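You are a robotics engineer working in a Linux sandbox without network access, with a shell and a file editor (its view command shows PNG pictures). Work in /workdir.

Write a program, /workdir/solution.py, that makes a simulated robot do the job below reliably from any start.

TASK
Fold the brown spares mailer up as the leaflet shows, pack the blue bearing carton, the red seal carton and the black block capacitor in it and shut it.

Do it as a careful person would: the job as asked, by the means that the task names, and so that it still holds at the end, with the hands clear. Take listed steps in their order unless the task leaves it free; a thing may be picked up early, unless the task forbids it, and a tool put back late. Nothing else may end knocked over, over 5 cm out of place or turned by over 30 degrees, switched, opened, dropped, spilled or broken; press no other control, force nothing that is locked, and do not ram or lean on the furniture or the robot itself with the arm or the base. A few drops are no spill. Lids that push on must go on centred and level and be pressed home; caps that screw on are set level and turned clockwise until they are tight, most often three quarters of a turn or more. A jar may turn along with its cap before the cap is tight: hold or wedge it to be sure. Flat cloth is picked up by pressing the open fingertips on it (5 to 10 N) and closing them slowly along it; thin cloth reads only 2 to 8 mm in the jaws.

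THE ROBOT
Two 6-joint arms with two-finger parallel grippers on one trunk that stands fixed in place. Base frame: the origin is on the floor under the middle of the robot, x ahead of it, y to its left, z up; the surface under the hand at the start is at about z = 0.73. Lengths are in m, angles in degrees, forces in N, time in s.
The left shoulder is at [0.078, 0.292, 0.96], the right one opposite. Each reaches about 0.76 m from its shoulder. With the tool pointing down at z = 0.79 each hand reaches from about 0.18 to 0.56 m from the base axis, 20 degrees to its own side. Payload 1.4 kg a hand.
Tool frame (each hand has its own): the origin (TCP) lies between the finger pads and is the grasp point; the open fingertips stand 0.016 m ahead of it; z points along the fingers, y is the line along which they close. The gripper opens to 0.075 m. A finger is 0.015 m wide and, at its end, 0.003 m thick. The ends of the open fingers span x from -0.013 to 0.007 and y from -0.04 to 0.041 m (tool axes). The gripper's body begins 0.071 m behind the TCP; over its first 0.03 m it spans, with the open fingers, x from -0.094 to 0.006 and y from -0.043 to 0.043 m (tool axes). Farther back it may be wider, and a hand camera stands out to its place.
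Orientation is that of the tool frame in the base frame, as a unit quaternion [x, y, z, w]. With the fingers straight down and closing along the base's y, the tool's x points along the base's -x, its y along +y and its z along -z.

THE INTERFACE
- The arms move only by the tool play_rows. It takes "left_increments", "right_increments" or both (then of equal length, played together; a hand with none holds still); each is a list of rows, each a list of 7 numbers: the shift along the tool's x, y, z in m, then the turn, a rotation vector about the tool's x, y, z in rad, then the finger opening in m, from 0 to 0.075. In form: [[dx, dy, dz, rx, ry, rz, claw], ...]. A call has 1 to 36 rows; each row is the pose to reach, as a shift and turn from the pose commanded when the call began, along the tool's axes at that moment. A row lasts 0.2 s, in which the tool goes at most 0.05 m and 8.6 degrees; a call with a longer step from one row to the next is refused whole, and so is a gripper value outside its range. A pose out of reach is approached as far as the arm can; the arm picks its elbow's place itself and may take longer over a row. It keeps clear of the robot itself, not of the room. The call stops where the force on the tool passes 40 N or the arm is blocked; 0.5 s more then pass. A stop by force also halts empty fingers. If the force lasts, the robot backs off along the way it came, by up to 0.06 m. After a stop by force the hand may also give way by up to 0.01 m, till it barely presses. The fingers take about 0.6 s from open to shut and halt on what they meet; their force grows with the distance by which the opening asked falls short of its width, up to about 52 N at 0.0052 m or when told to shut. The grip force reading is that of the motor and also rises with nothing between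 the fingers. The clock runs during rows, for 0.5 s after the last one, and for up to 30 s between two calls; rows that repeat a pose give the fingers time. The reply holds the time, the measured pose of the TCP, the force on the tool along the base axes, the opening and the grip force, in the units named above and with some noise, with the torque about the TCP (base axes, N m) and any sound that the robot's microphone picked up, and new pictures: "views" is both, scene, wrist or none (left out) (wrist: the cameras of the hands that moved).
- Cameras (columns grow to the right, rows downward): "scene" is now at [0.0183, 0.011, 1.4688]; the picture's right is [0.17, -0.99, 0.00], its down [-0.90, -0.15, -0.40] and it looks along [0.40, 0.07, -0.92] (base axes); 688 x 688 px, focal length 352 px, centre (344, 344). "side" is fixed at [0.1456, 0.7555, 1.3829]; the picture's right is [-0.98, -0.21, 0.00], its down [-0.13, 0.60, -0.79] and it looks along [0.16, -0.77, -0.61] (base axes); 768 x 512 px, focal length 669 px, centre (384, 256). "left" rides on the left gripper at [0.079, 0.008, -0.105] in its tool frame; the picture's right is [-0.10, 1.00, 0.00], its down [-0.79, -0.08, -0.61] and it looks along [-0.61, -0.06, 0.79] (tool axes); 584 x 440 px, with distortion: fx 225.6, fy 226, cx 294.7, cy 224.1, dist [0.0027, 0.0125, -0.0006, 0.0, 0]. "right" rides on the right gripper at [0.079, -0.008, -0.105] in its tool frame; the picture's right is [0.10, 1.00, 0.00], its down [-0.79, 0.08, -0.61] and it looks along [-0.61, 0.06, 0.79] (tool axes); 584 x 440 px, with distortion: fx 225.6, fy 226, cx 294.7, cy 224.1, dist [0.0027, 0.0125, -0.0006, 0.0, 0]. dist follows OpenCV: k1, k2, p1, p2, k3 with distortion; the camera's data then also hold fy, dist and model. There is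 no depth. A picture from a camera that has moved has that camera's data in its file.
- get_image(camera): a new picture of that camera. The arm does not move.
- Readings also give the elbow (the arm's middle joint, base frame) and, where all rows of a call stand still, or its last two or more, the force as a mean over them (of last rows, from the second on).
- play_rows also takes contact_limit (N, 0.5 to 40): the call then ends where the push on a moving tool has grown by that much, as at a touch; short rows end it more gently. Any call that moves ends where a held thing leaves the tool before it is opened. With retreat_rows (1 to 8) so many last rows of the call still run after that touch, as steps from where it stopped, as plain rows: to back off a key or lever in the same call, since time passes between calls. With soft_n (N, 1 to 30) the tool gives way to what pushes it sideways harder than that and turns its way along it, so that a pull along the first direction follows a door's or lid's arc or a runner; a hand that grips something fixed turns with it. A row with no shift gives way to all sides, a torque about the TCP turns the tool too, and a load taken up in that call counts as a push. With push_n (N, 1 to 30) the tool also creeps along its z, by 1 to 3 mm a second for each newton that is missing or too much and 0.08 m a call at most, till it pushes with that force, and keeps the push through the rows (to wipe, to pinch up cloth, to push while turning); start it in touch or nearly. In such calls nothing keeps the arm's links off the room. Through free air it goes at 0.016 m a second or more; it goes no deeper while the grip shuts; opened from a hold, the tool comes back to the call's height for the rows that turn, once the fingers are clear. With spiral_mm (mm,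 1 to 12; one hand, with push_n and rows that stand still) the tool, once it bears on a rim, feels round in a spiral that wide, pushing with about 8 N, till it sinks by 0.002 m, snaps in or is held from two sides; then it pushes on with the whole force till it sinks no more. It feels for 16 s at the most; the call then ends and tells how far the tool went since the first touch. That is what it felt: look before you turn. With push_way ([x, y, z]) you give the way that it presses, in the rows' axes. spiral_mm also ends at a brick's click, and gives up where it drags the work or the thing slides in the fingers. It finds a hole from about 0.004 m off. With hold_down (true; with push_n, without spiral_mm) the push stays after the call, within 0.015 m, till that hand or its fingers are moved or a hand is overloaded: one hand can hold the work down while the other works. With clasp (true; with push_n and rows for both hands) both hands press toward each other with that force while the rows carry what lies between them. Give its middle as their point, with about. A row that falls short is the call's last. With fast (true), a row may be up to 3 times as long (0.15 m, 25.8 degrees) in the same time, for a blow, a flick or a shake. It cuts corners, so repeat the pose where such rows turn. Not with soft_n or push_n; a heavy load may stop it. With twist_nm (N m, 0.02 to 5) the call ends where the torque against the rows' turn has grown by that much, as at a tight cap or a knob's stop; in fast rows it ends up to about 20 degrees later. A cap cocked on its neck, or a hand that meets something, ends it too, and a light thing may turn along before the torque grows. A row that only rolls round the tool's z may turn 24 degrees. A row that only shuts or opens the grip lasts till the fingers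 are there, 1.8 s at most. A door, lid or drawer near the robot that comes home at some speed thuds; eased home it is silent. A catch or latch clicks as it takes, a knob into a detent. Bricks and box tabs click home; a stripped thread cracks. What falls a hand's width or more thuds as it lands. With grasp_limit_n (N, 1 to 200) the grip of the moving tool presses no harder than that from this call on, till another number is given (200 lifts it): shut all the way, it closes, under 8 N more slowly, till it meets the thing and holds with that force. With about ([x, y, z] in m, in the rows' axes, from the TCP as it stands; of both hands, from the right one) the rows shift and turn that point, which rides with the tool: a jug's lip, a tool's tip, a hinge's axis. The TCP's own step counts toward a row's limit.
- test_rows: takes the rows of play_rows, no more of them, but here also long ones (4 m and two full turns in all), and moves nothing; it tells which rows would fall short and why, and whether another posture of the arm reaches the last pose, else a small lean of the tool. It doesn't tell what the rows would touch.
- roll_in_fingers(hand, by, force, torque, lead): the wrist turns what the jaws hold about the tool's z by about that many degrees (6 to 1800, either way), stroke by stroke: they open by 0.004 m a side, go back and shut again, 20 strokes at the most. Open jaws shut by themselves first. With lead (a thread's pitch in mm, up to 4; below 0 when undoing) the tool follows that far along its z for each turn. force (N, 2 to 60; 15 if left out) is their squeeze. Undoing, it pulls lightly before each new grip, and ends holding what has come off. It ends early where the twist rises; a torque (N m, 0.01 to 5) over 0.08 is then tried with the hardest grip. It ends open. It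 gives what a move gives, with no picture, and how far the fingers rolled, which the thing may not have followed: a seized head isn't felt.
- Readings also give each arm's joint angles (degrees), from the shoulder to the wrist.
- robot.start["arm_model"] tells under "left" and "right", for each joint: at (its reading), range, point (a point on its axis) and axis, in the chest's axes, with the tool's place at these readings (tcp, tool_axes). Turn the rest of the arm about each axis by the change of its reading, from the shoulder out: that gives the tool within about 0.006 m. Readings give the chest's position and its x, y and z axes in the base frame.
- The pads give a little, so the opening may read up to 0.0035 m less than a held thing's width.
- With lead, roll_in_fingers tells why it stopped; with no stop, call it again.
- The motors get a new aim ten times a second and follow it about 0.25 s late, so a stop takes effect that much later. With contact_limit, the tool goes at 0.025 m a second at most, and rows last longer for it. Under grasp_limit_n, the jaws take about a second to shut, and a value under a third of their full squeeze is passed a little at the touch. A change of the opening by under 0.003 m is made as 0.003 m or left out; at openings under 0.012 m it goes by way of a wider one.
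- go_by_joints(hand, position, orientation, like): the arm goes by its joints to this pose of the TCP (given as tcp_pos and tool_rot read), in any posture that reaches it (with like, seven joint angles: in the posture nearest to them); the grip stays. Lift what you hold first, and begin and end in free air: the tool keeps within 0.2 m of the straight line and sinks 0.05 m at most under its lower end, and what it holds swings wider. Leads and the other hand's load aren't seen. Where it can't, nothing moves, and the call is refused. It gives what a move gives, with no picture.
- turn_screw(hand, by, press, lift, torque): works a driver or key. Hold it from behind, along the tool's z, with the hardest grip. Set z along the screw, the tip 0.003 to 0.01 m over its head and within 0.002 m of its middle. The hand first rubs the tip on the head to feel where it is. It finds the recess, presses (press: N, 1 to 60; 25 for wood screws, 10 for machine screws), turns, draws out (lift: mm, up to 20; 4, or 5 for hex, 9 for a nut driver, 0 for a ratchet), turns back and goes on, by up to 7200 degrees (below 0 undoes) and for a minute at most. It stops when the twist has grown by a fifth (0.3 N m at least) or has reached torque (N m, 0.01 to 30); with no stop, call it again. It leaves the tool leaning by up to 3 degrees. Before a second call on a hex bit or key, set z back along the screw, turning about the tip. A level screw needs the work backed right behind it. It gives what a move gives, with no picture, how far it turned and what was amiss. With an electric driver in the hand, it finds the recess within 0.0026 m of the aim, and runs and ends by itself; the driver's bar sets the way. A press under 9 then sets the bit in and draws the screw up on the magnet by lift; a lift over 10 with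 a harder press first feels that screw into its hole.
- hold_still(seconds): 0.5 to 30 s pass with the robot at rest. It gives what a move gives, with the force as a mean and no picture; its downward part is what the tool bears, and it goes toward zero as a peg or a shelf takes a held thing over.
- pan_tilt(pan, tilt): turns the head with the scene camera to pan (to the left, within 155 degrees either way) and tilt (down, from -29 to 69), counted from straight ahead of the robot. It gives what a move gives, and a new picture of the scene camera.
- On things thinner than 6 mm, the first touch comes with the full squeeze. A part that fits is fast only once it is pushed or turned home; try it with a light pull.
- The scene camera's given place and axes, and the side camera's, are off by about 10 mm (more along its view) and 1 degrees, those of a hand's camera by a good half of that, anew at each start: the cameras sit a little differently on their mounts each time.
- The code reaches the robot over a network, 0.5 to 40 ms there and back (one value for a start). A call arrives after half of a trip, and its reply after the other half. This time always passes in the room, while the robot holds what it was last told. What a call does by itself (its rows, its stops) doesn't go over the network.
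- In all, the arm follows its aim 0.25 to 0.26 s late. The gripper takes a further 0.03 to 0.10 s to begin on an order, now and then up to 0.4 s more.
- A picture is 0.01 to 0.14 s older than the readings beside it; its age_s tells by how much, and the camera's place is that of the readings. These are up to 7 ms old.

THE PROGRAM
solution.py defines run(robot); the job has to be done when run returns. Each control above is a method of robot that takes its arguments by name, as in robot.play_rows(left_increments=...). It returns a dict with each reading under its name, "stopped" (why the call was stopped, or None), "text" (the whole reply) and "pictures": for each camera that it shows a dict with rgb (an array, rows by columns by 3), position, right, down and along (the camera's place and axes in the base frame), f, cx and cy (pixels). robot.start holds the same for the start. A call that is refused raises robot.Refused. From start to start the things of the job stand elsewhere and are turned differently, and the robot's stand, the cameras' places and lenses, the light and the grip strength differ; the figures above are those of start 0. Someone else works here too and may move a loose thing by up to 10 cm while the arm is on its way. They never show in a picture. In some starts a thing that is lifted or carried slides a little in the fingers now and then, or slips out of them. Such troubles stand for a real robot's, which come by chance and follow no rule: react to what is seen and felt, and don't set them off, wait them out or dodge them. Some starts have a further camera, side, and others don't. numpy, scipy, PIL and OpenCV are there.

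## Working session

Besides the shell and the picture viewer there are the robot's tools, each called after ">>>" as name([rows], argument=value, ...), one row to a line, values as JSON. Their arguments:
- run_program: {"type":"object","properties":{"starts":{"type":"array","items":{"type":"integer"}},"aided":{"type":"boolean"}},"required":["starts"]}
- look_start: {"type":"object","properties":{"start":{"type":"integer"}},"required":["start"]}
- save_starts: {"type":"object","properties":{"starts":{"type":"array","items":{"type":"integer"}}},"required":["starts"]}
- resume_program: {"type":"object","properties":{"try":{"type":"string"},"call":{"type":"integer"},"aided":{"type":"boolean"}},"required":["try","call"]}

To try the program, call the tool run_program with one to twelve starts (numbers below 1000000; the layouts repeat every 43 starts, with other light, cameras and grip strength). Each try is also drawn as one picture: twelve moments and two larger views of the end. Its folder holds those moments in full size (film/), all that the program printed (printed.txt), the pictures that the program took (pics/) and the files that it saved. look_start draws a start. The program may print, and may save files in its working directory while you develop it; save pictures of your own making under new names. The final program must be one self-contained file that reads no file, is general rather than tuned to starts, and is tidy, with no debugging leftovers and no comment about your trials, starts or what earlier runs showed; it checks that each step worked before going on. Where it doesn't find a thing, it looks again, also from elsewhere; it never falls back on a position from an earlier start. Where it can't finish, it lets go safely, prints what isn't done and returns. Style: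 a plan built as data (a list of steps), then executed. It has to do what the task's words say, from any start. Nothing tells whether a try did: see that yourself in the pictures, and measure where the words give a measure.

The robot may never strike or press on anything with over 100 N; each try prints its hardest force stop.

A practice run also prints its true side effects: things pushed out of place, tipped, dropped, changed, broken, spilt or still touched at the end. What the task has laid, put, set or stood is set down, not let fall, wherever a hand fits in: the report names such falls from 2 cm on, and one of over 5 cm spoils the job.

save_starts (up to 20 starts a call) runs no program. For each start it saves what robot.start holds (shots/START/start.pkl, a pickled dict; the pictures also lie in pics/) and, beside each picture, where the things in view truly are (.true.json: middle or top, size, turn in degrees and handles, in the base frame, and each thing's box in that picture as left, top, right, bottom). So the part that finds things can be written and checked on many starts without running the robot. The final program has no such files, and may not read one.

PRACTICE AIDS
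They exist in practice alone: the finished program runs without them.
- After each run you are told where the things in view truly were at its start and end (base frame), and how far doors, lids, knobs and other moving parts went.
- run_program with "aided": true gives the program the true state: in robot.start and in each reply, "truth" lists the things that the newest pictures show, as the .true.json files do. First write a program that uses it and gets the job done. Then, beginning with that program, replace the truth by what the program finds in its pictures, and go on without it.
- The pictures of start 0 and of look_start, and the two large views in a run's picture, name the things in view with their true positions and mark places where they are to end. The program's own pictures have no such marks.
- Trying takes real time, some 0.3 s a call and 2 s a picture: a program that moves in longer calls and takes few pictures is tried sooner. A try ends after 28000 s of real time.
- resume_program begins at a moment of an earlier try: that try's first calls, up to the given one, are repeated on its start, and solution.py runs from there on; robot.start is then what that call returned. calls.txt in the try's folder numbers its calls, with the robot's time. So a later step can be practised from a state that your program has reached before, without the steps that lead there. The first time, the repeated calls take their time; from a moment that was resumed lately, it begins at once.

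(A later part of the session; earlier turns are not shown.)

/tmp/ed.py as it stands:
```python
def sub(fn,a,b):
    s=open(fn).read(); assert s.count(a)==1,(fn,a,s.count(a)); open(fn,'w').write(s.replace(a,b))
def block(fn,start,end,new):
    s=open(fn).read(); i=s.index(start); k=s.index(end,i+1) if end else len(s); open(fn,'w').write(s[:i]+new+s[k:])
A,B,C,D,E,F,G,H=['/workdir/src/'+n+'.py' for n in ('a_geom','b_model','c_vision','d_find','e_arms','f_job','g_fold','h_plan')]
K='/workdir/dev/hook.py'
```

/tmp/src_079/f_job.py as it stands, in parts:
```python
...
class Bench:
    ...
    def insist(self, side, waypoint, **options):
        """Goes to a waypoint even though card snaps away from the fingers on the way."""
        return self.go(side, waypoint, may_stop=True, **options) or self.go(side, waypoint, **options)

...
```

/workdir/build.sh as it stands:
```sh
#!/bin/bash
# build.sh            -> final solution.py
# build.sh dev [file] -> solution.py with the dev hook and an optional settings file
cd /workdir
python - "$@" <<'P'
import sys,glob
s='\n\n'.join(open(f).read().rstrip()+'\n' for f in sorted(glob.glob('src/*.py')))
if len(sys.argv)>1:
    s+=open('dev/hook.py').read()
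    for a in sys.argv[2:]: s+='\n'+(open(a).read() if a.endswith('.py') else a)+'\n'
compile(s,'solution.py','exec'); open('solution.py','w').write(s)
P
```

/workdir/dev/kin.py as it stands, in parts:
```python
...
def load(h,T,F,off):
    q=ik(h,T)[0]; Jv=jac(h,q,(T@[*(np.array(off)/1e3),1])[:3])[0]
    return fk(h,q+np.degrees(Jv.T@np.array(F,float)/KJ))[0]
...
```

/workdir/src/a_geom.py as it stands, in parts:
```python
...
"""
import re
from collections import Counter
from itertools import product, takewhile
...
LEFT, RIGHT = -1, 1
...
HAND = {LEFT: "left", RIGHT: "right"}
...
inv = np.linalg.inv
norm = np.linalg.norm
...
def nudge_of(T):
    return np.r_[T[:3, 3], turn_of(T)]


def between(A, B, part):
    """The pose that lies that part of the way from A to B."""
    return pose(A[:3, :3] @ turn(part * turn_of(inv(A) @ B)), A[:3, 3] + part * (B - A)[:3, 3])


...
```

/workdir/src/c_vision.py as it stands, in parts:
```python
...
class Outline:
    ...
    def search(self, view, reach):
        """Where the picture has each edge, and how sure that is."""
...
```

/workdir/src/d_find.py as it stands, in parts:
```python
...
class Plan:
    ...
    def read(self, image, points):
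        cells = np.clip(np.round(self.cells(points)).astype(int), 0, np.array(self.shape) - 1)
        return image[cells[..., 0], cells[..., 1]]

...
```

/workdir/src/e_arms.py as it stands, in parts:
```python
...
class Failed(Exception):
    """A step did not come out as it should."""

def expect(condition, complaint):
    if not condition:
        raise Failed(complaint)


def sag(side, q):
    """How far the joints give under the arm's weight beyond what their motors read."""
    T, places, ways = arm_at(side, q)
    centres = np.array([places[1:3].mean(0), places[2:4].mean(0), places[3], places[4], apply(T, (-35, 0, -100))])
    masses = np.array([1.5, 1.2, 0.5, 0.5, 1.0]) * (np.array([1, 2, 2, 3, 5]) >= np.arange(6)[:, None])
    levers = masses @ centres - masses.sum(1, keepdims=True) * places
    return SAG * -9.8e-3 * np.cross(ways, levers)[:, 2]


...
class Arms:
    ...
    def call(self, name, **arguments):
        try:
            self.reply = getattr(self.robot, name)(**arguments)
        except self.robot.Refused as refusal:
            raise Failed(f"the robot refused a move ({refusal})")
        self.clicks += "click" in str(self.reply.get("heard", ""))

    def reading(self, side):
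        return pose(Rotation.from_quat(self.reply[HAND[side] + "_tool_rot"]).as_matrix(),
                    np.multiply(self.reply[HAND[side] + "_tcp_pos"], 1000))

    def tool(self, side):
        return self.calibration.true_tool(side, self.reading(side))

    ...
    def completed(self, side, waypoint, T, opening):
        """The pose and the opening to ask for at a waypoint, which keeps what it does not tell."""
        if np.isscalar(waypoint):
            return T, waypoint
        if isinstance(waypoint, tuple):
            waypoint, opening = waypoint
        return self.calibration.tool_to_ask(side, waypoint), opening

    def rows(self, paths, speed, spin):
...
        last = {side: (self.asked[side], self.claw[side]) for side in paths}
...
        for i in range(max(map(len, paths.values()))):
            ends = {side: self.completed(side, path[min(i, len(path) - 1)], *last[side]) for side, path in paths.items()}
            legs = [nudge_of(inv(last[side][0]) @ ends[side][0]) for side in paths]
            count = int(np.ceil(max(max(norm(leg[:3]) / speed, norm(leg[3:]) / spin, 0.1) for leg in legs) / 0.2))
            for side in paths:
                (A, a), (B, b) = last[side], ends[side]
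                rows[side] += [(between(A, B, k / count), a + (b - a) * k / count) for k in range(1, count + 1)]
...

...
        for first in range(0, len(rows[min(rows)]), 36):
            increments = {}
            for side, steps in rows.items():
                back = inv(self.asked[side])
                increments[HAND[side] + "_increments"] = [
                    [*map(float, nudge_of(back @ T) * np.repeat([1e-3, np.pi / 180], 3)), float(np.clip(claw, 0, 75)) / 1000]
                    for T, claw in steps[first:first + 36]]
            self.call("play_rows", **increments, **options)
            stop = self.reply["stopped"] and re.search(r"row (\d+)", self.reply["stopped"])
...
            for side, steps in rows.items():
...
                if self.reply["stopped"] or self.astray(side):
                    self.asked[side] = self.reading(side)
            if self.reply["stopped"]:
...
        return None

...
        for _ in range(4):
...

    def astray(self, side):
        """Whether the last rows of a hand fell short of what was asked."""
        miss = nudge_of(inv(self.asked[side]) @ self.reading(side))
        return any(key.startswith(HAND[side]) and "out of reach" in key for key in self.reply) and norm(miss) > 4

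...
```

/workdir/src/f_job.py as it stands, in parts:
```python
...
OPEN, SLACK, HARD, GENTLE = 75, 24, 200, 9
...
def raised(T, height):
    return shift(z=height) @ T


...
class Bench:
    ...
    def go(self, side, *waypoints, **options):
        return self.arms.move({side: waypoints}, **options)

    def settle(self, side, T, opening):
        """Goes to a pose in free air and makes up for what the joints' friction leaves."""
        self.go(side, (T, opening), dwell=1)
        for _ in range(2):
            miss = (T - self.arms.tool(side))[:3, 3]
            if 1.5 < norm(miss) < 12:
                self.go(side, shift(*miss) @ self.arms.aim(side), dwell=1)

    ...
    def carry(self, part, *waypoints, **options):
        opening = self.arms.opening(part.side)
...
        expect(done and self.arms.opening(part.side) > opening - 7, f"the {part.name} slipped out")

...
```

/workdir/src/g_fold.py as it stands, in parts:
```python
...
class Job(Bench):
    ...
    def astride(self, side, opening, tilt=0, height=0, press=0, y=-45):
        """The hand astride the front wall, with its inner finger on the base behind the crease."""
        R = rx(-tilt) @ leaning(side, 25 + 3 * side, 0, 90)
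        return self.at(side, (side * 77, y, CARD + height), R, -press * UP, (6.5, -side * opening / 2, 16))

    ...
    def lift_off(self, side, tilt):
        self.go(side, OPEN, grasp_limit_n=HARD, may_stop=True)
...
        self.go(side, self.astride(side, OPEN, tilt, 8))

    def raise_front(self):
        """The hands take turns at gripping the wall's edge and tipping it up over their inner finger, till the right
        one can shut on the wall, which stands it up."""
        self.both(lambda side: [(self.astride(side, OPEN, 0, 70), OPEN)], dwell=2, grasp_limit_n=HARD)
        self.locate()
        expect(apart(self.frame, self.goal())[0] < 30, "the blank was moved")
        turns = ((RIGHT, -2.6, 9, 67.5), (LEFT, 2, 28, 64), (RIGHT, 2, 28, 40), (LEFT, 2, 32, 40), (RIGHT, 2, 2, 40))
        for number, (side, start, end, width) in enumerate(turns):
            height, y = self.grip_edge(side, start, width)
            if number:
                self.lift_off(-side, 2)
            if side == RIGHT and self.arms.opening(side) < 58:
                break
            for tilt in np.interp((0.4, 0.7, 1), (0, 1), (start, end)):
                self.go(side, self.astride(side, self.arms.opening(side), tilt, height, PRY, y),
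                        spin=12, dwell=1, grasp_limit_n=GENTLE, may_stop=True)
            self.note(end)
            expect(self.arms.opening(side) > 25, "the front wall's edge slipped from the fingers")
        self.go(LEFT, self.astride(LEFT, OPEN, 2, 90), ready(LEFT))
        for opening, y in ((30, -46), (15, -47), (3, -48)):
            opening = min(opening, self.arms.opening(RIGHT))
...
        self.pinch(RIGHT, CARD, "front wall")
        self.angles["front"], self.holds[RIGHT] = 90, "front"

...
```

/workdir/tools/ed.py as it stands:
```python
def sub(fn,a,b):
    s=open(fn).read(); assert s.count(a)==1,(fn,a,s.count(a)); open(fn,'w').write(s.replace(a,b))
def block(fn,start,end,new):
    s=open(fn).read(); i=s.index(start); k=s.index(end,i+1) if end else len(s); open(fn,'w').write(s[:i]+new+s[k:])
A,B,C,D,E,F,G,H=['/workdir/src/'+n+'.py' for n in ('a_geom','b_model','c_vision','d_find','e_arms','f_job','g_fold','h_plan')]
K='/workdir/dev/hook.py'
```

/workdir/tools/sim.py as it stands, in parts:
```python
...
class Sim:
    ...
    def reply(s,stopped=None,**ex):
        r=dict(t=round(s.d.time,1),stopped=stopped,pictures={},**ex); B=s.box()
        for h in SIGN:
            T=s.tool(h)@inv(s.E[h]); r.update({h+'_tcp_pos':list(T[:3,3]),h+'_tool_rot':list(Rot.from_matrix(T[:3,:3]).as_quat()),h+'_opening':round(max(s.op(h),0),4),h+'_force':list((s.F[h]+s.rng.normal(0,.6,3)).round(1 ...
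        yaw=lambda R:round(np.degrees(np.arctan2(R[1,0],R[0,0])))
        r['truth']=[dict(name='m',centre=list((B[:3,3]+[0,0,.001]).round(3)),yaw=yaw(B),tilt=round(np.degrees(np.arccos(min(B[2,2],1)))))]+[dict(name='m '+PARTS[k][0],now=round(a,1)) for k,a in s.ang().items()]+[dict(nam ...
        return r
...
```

>>> resume_program(try="082_start5", call=373, aided=true)

```text
start 5: the program ran to its end; ended at 561 s after 81 calls; force stops 0; side effects: pk mailer lid is still touched; pk mailer flap is still touched; picture: runs/083_start5/film.png
truly, at the start (base frame, m): brown spares mailer middle [0.219, 0.015, 0.731], turned -90.0 degrees; blue bearing carton middle [0.466, 0.137, 0.738], turned -54.0 degrees; brown spares mailer inside top [0.223, 0.015, 0.733], turned -90.0 degrees; red seal carton middle [0.365, 0.256, 0.74], turned 113.0 degrees; black block capacitor middle [0.304, -0.255, 0.739], turned 109.0 degrees; brown spares mailer right back ear middle [0.301, -0.097, 0.731], turned to 0.0 degrees (shut 90.0, open 0.0); brown spares mailer left lid wing middle [0.384, 0.121, 0.731], turned to 0.0 degrees (shut 90.0, open 0.0); brown spares mailer right lid wing middle [0.384, -0.09, 0.731], turned to 0.0 degrees (shut 90.0, open 0.0); brown spares mailer left back ear middle [0.301, 0.128, 0.731], turned to 0.0 degrees (shut 90.0, open 0.0); brown spares mailer back wall middle [0.303, 0.015, 0.731], turned to -0.0 degrees (shut 90.0, open 0.0); brown spares mailer lid middle [0.384, 0.015, 0.731], turned to -0.0 degrees (shut 90.0, open 0.0); brown spares mailer right outer wall middle [0.22, -0.11, 0.731], turned to -0.0 degrees (shut 90.0, open 0.0); brown spares mailer right wall top middle [0.22, -0.145, 0.731],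 turned to -0.0 degrees (shut 90.0, open 0.0); brown spares mailer left wall top middle [0.219, 0.175, 0.731], turned to -0.0 degrees (shut 90.0, open 0.0); brown spares mailer left outer wall middle [0.219, 0.14, 0.731], turned to -0.0 degrees (shut 90.0, open 0.0); brown spares mailer left inner wall middle [0.219, 0.209, 0.731], turned to -0.0 degrees (shut 90.0, open 0.0)
truly, at the end (base frame, m): brown spares mailer middle [0.39, -0.013, 0.731], turned -93.0 degrees; blue bearing carton middle [0.388, 0.034, 0.741], turned -94.0 degrees; red seal carton middle [0.385, -0.016, 0.743], turned 87.0 degrees; black block capacitor middle [0.385, -0.066, 0.742], turned 176.0 degrees; brown spares mailer tuck flap middle [0.346, -0.01, 0.805], turned to 107.8 degrees (shut 90.0, open 0.0); brown spares mailer lid middle [0.394, -0.013, 0.814], turned to 65.9 degrees (shut 90.0, open 0.0); brown spares mailer front wall middle [0.338, -0.01, 0.763], turned to 89.5 degrees (shut 90.0, open 0.0); brown spares mailer left lid wing middle [0.39, 0.064, 0.793], turned to 103.3 degrees (shut 90.0, open 0.0); brown spares mailer left wall top middle [0.395, 0.077, 0.795], turned to 80.0 degrees (shut 90.0, open 0.0); brown spares mailer left front ear middle [0.366, 0.079, 0.762], turned to 89.5 degrees (shut 90.0, open 0.0); brown spares mailer left inner wall middle [0.395, 0.073, 0.765], turned to 99.3 degrees (shut 90.0, open 0.0); brown spares mailer left outer wall middle [0.395, 0.081, 0.763], turned to 89.6 degrees (shut 90.0, open 0.0); brown spares mailer back wall middle [0.44, -0.016, 0.763], turned to 91.2 degrees (shut 90.0, open 0.0); brown spares mailer right lid wing middle [0.38, -0.091, 0.793], turned to 98.8 degrees (shut 90.0, open 0.0); brown spares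 mailer left back ear middle [0.423, 0.075, 0.761], turned to 89.5 degrees (shut 90.0, open 0.0); brown spares mailer right wall top middle [0.384, -0.103, 0.795], turned to 82.7 degrees (shut 90.0, open 0.0)
truly, parts that move: brown spares mailer right back ear turns from 90 (shut) to 0 (open) degrees: 0 at the start, 0 to 168.6 on the way, 89.5 at the end; brown spares mailer left lid wing turns from 90 (shut) to 0 (open) degrees: 0 at the start, -1.4 to 172 on the way, 103.3 at the end; brown spares mailer right lid wing turns from 90 (shut) to 0 (open) degrees: 0 at the start, -1.2 to 172 on the way, 98.8 at the end; brown spares mailer left back ear turns from 90 (shut) to 0 (open) degrees: 0 at the start, -0.2 to 170.4 on the way, 89.5 at the end; brown spares mailer back wall turns from 90 (shut) to 0 (open) degrees: -0 at the start, -0 to 139 on the way, 91.2 at the end; brown spares mailer lid turns from 90 (shut) to 0 (open) degrees: -0 at the start, -2.6 to 66 on the way, 65.9 at the end; brown spares mailer right outer wall turns from 90 (shut) to 0 (open) degrees: -0 at the start, -0 to 90.3 on the way, 89.6 at the end; brown spares mailer right wall top turns from 90 (shut) to 0 (open) degrees: -0 at the start, -0 to 98.9 on the way, 82.7 at the end
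   [376] [-0.  1.  1.]:  l54.4[-1,3,0] r2.2[3,-1,8]
   [378] [ 1. -3.  1.]: tuck9  l54.4[-1,2,2] r2.2[4,-3,7]
   [380] [  0. -10.  -1.]: tuck23  l54.0[-3,4,5] r2.6[6,-5,5]
   [382] [ -1. -16.  -3.]: tuck67  l54.0[2,4,7] r2.6[2,-3,-1]
   [384] [ -1. -14.   1.]: tuck114  l51.1[0,-1,5] r2.2[0,0,-2]
   [386] [ -0. -16.   5.]: tuck136  l42.5[0,-2,2] r2.2[1,1,-2]
   [388] [  1. -19.   6.]: tuck152  l30.0[-1,-3,2] r2.2[1,4,-1]
   [390] [  1. -20.   7.]:  l27.4[-1,0,3] r2.2[2,2,-1]
23 [373] fold the tuck flap: 383,5,-90/383,-13,-93 tuck84/83 tR92/82 iR105/97
   [397] [-1. -0. -0.]: wL10  l52.5[-1,2,1] r2.2[0,0,2]
   [399] [-1. -2. -1.]: wL29  l52.5[-2,3,0] r2.2[2,0,2]
   [401] [-2. -1. -1.]: wL60  l52.5[-2,1,0] r2.2[1,0,4]
   [403] [-3. -1. -2.]: wL89  l49.6[-2,1,0] r2.2[1,-1,5]
   [405] [-3. -2. -4.]: wL110  l43.7[-1,-1,1] r2.2[3,1,4]
   [407] [-4. -4. -4.]: wL135  l34.0[-1,-3,0] r2.2[1,3,3]
   [409] [-3. -9. -4.]: wL156  l22.6[0,-4,0] r2.2[2,3,4]
   [411] [ -3. -12.  -3.]:  l22.2[-1,0,0] r2.2[3,2,3]
   [418] pinched: wL172  l5.9[-1,2,1] r2.2[1,-1,4]
   [423] [-2. -2.  3.]: wR14  l5.6[-1,-1,1] r52.5[2,1,-1]
   [425] [-4. -3.  5.]: wR42  l5.6[-2,-3,2] r52.5[1,3,-2]
   [427] [-2. -2.  5.]: wR71  l5.6[-2,1,1] r52.5[0,-1,0]
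   [429] [-1. -3.  3.]: wR94  l5.6[-1,-2,0] r49.6[2,1,0]
   [431] [-0. -4.  0.]: wR115  l5.6[-2,0,2] r42.5[1,0,1]
   [433] [ 1. -7. -1.]: wR133  l5.6[-2,0,1] r33.7[0,-2,0]
   [435] [  0. -12.  -1.]: wR152  l5.6[-2,2,1] r21.8[1,-1,0]
   [437] [ -0. -16.   1.]: wR149  l5.6[-1,2,1] r21.8[1,1,0]
   [440] pinched: wR172  l5.6[-2,-1,1] r5.6[2,1,4]
27 [440] crease the lid: 385,5,-90/385,-13,-93 lid15 tuck86 wL101/104 tL95/80 wR98/99 tR90/83 iR102/97
   [448] STOP stopped in row 12 (left hand): the held thing left the tool; the commanded pose is now the measured 
28 [446-451] FAIL 385,5,-90/390,-13,-93 lid15/66 tuck86/108 wL101/103 tL95/80 wR98/99 tR90/83 :: stopped in row 12 (left hand): the held thing left the tool; the commanded pose is now the measured one
```

```bash
cd /workdir; python - <<'P'
exec(open('/workdir/tools/ed.py').read())
block(E,'    def rows(self','    def astray(self','''    def rows(self, paths, speed, spin):
        """The waypoints of the hands cut into rows that keep in step, and for each row its waypoint's number."""
        last = {side: (self.asked[side], self.claw[side]) for side in paths}
        rows, numbers = {side: [] for side in paths}, []
        for i in range(max(map(len, paths.values()))):
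            ends = {side: self.completed(side, path[min(i, len(path) - 1)], *last[side]) for side, path in paths.items()}
            legs = [nudge_of(inv(last[side][0]) @ ends[side][0]) for side in paths]
            count = int(np.ceil(max(max(norm(leg[:3]) / speed, norm(leg[3:]) / spin, 0.1) for leg in legs) / 0.2))
            for side in paths:
                (A, a), (B, b) = last[side], ends[side]
                rows[side] += [(between(A, B, k / count), a + (b - a) * k / count) for k in range(1, count + 1)]
            last, numbers = ends, numbers + [i] * count
        return rows, numbers

    def play(self, rows, **options):
        """Plays rows of poses and openings.  Returns the number of the row in which they were stopped, or None."""
        for first in range(0, len(rows[min(rows)]), 36):
            increments = {}
            for side, steps in rows.items():
                back = inv(self.asked[side])
                increments[HAND[side] + "_increments"] = [
                    [*map(float, nudge_of(back @ T) * np.repeat([1e-3, np.pi / 180], 3)), float(np.clip(claw, 0, 75)) / 1000]
                    for T, claw in steps[first:first + 36]]
            self.call("play_rows", **increments, **options)
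            stop = self.reply["stopped"] and re.search(r"row (\\d+)", self.reply["stopped"])
            count = int(stop[1]) if stop else 36
            for side, steps in rows.items():
                self.asked[side], self.claw[side] = steps[:first + count][-1]
                if self.reply["stopped"] or self.astray(side):
                    self.asked[side] = self.reading(side)
            if self.reply["stopped"]:
                return min(first + count, len(steps)) - 1
        return None

    def move(self, paths, speed=150, spin=35, dwell=0, may_stop=False, laden=False, **options):
        """Plays the waypoints of one hand or both, and returns whether they were played to the end.  Card that snaps
        away from the fingers stops the robot as a lost load would; only a laden hand takes that for one."""
        for _ in range(4):
            rows, numbers = self.rows(paths, speed, spin)
            row = self.play({side: steps + steps[-1:] * dwell for side, steps in rows.items()}, **options)
            if row is None:
                return True
            if laden or "left the tool" not in self.reply["stopped"]:
                break
            number = numbers[min(row, len(numbers) - 1)]
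            paths = {side: path[min(number, len(path) - 1):] for side, path in paths.items()}
        expect(may_stop, self.reply["stopped"])
        return False

''')
sub(A,"from collections import","import re\nfrom collections import")
sub(F,'''def expect(condition, complaint):
    if not condition:
        raise Failed(complaint)


''','')
sub(E,'''def sag(side, q):''','''def expect(condition, complaint):
    if not condition:
        raise Failed(complaint)


def sag(side, q):''')
block(F,'    def insist(self','    def settle(self','')
sub(F,"done = self.go(part.side, *waypoints, may_stop=True, **options)","done = self.go(part.side, *waypoints, may_stop=True, laden=True, **options)")
sub(G,"self.insist(side, raised(self.arms.tool(side), 3), speed=60)","self.go(side, raised(self.arms.tool(side), 3), speed=60, may_stop=True)")
sub(G,"self.insist(RIGHT, (self.astride(RIGHT, opening, 1, height + 1, 7, y), opening), speed=40, grasp_limit_n=HARD)","self.go(RIGHT, (self.astride(RIGHT, opening, 1, height + 1, 7, y), opening), speed=40, grasp_limit_n=HARD, may_stop=True)")
P
grep -n insist src/*; python - <<'P'
import pickle,glob,collections,re
c=collections.Counter()
for f in glob.glob('/workdir/runs/08*/log.pkl'):
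    for n,nm,kw,r in pickle.load(open(f,'rb')):
        if r.get('stopped'): c[re.sub(r'\d+','N',r['stopped'])]+=1
for k,v in c.items(): print(v,k)
P
./build.sh dev "NOTES=lambda i: i in (28,)" "VERBOSE=lambda i: i in (23,27,28)" "RESUME=('082_start5',23)" "RETRY=lambda i:False"
```

```text
4 stopped in row N (right hand): the held thing left the tool; the commanded pose is now the measured one
4 stopped in row N (left hand): the force on the tool changed by as much as was asked; the commanded pose now lies on the row's line, as far along as the tool got
2 stopped in row N (right hand): the force on the tool changed by as much as was asked; the commanded pose now lies on the row's line, as far along as the tool got
2 stopped in row N (left hand): the held thing left the tool; the commanded pose is now the measured one
2 stopped in row N (right hand): the force on the tool passed its limit at N N (the readings are from after the stop); the commanded pose is now the measured one
```

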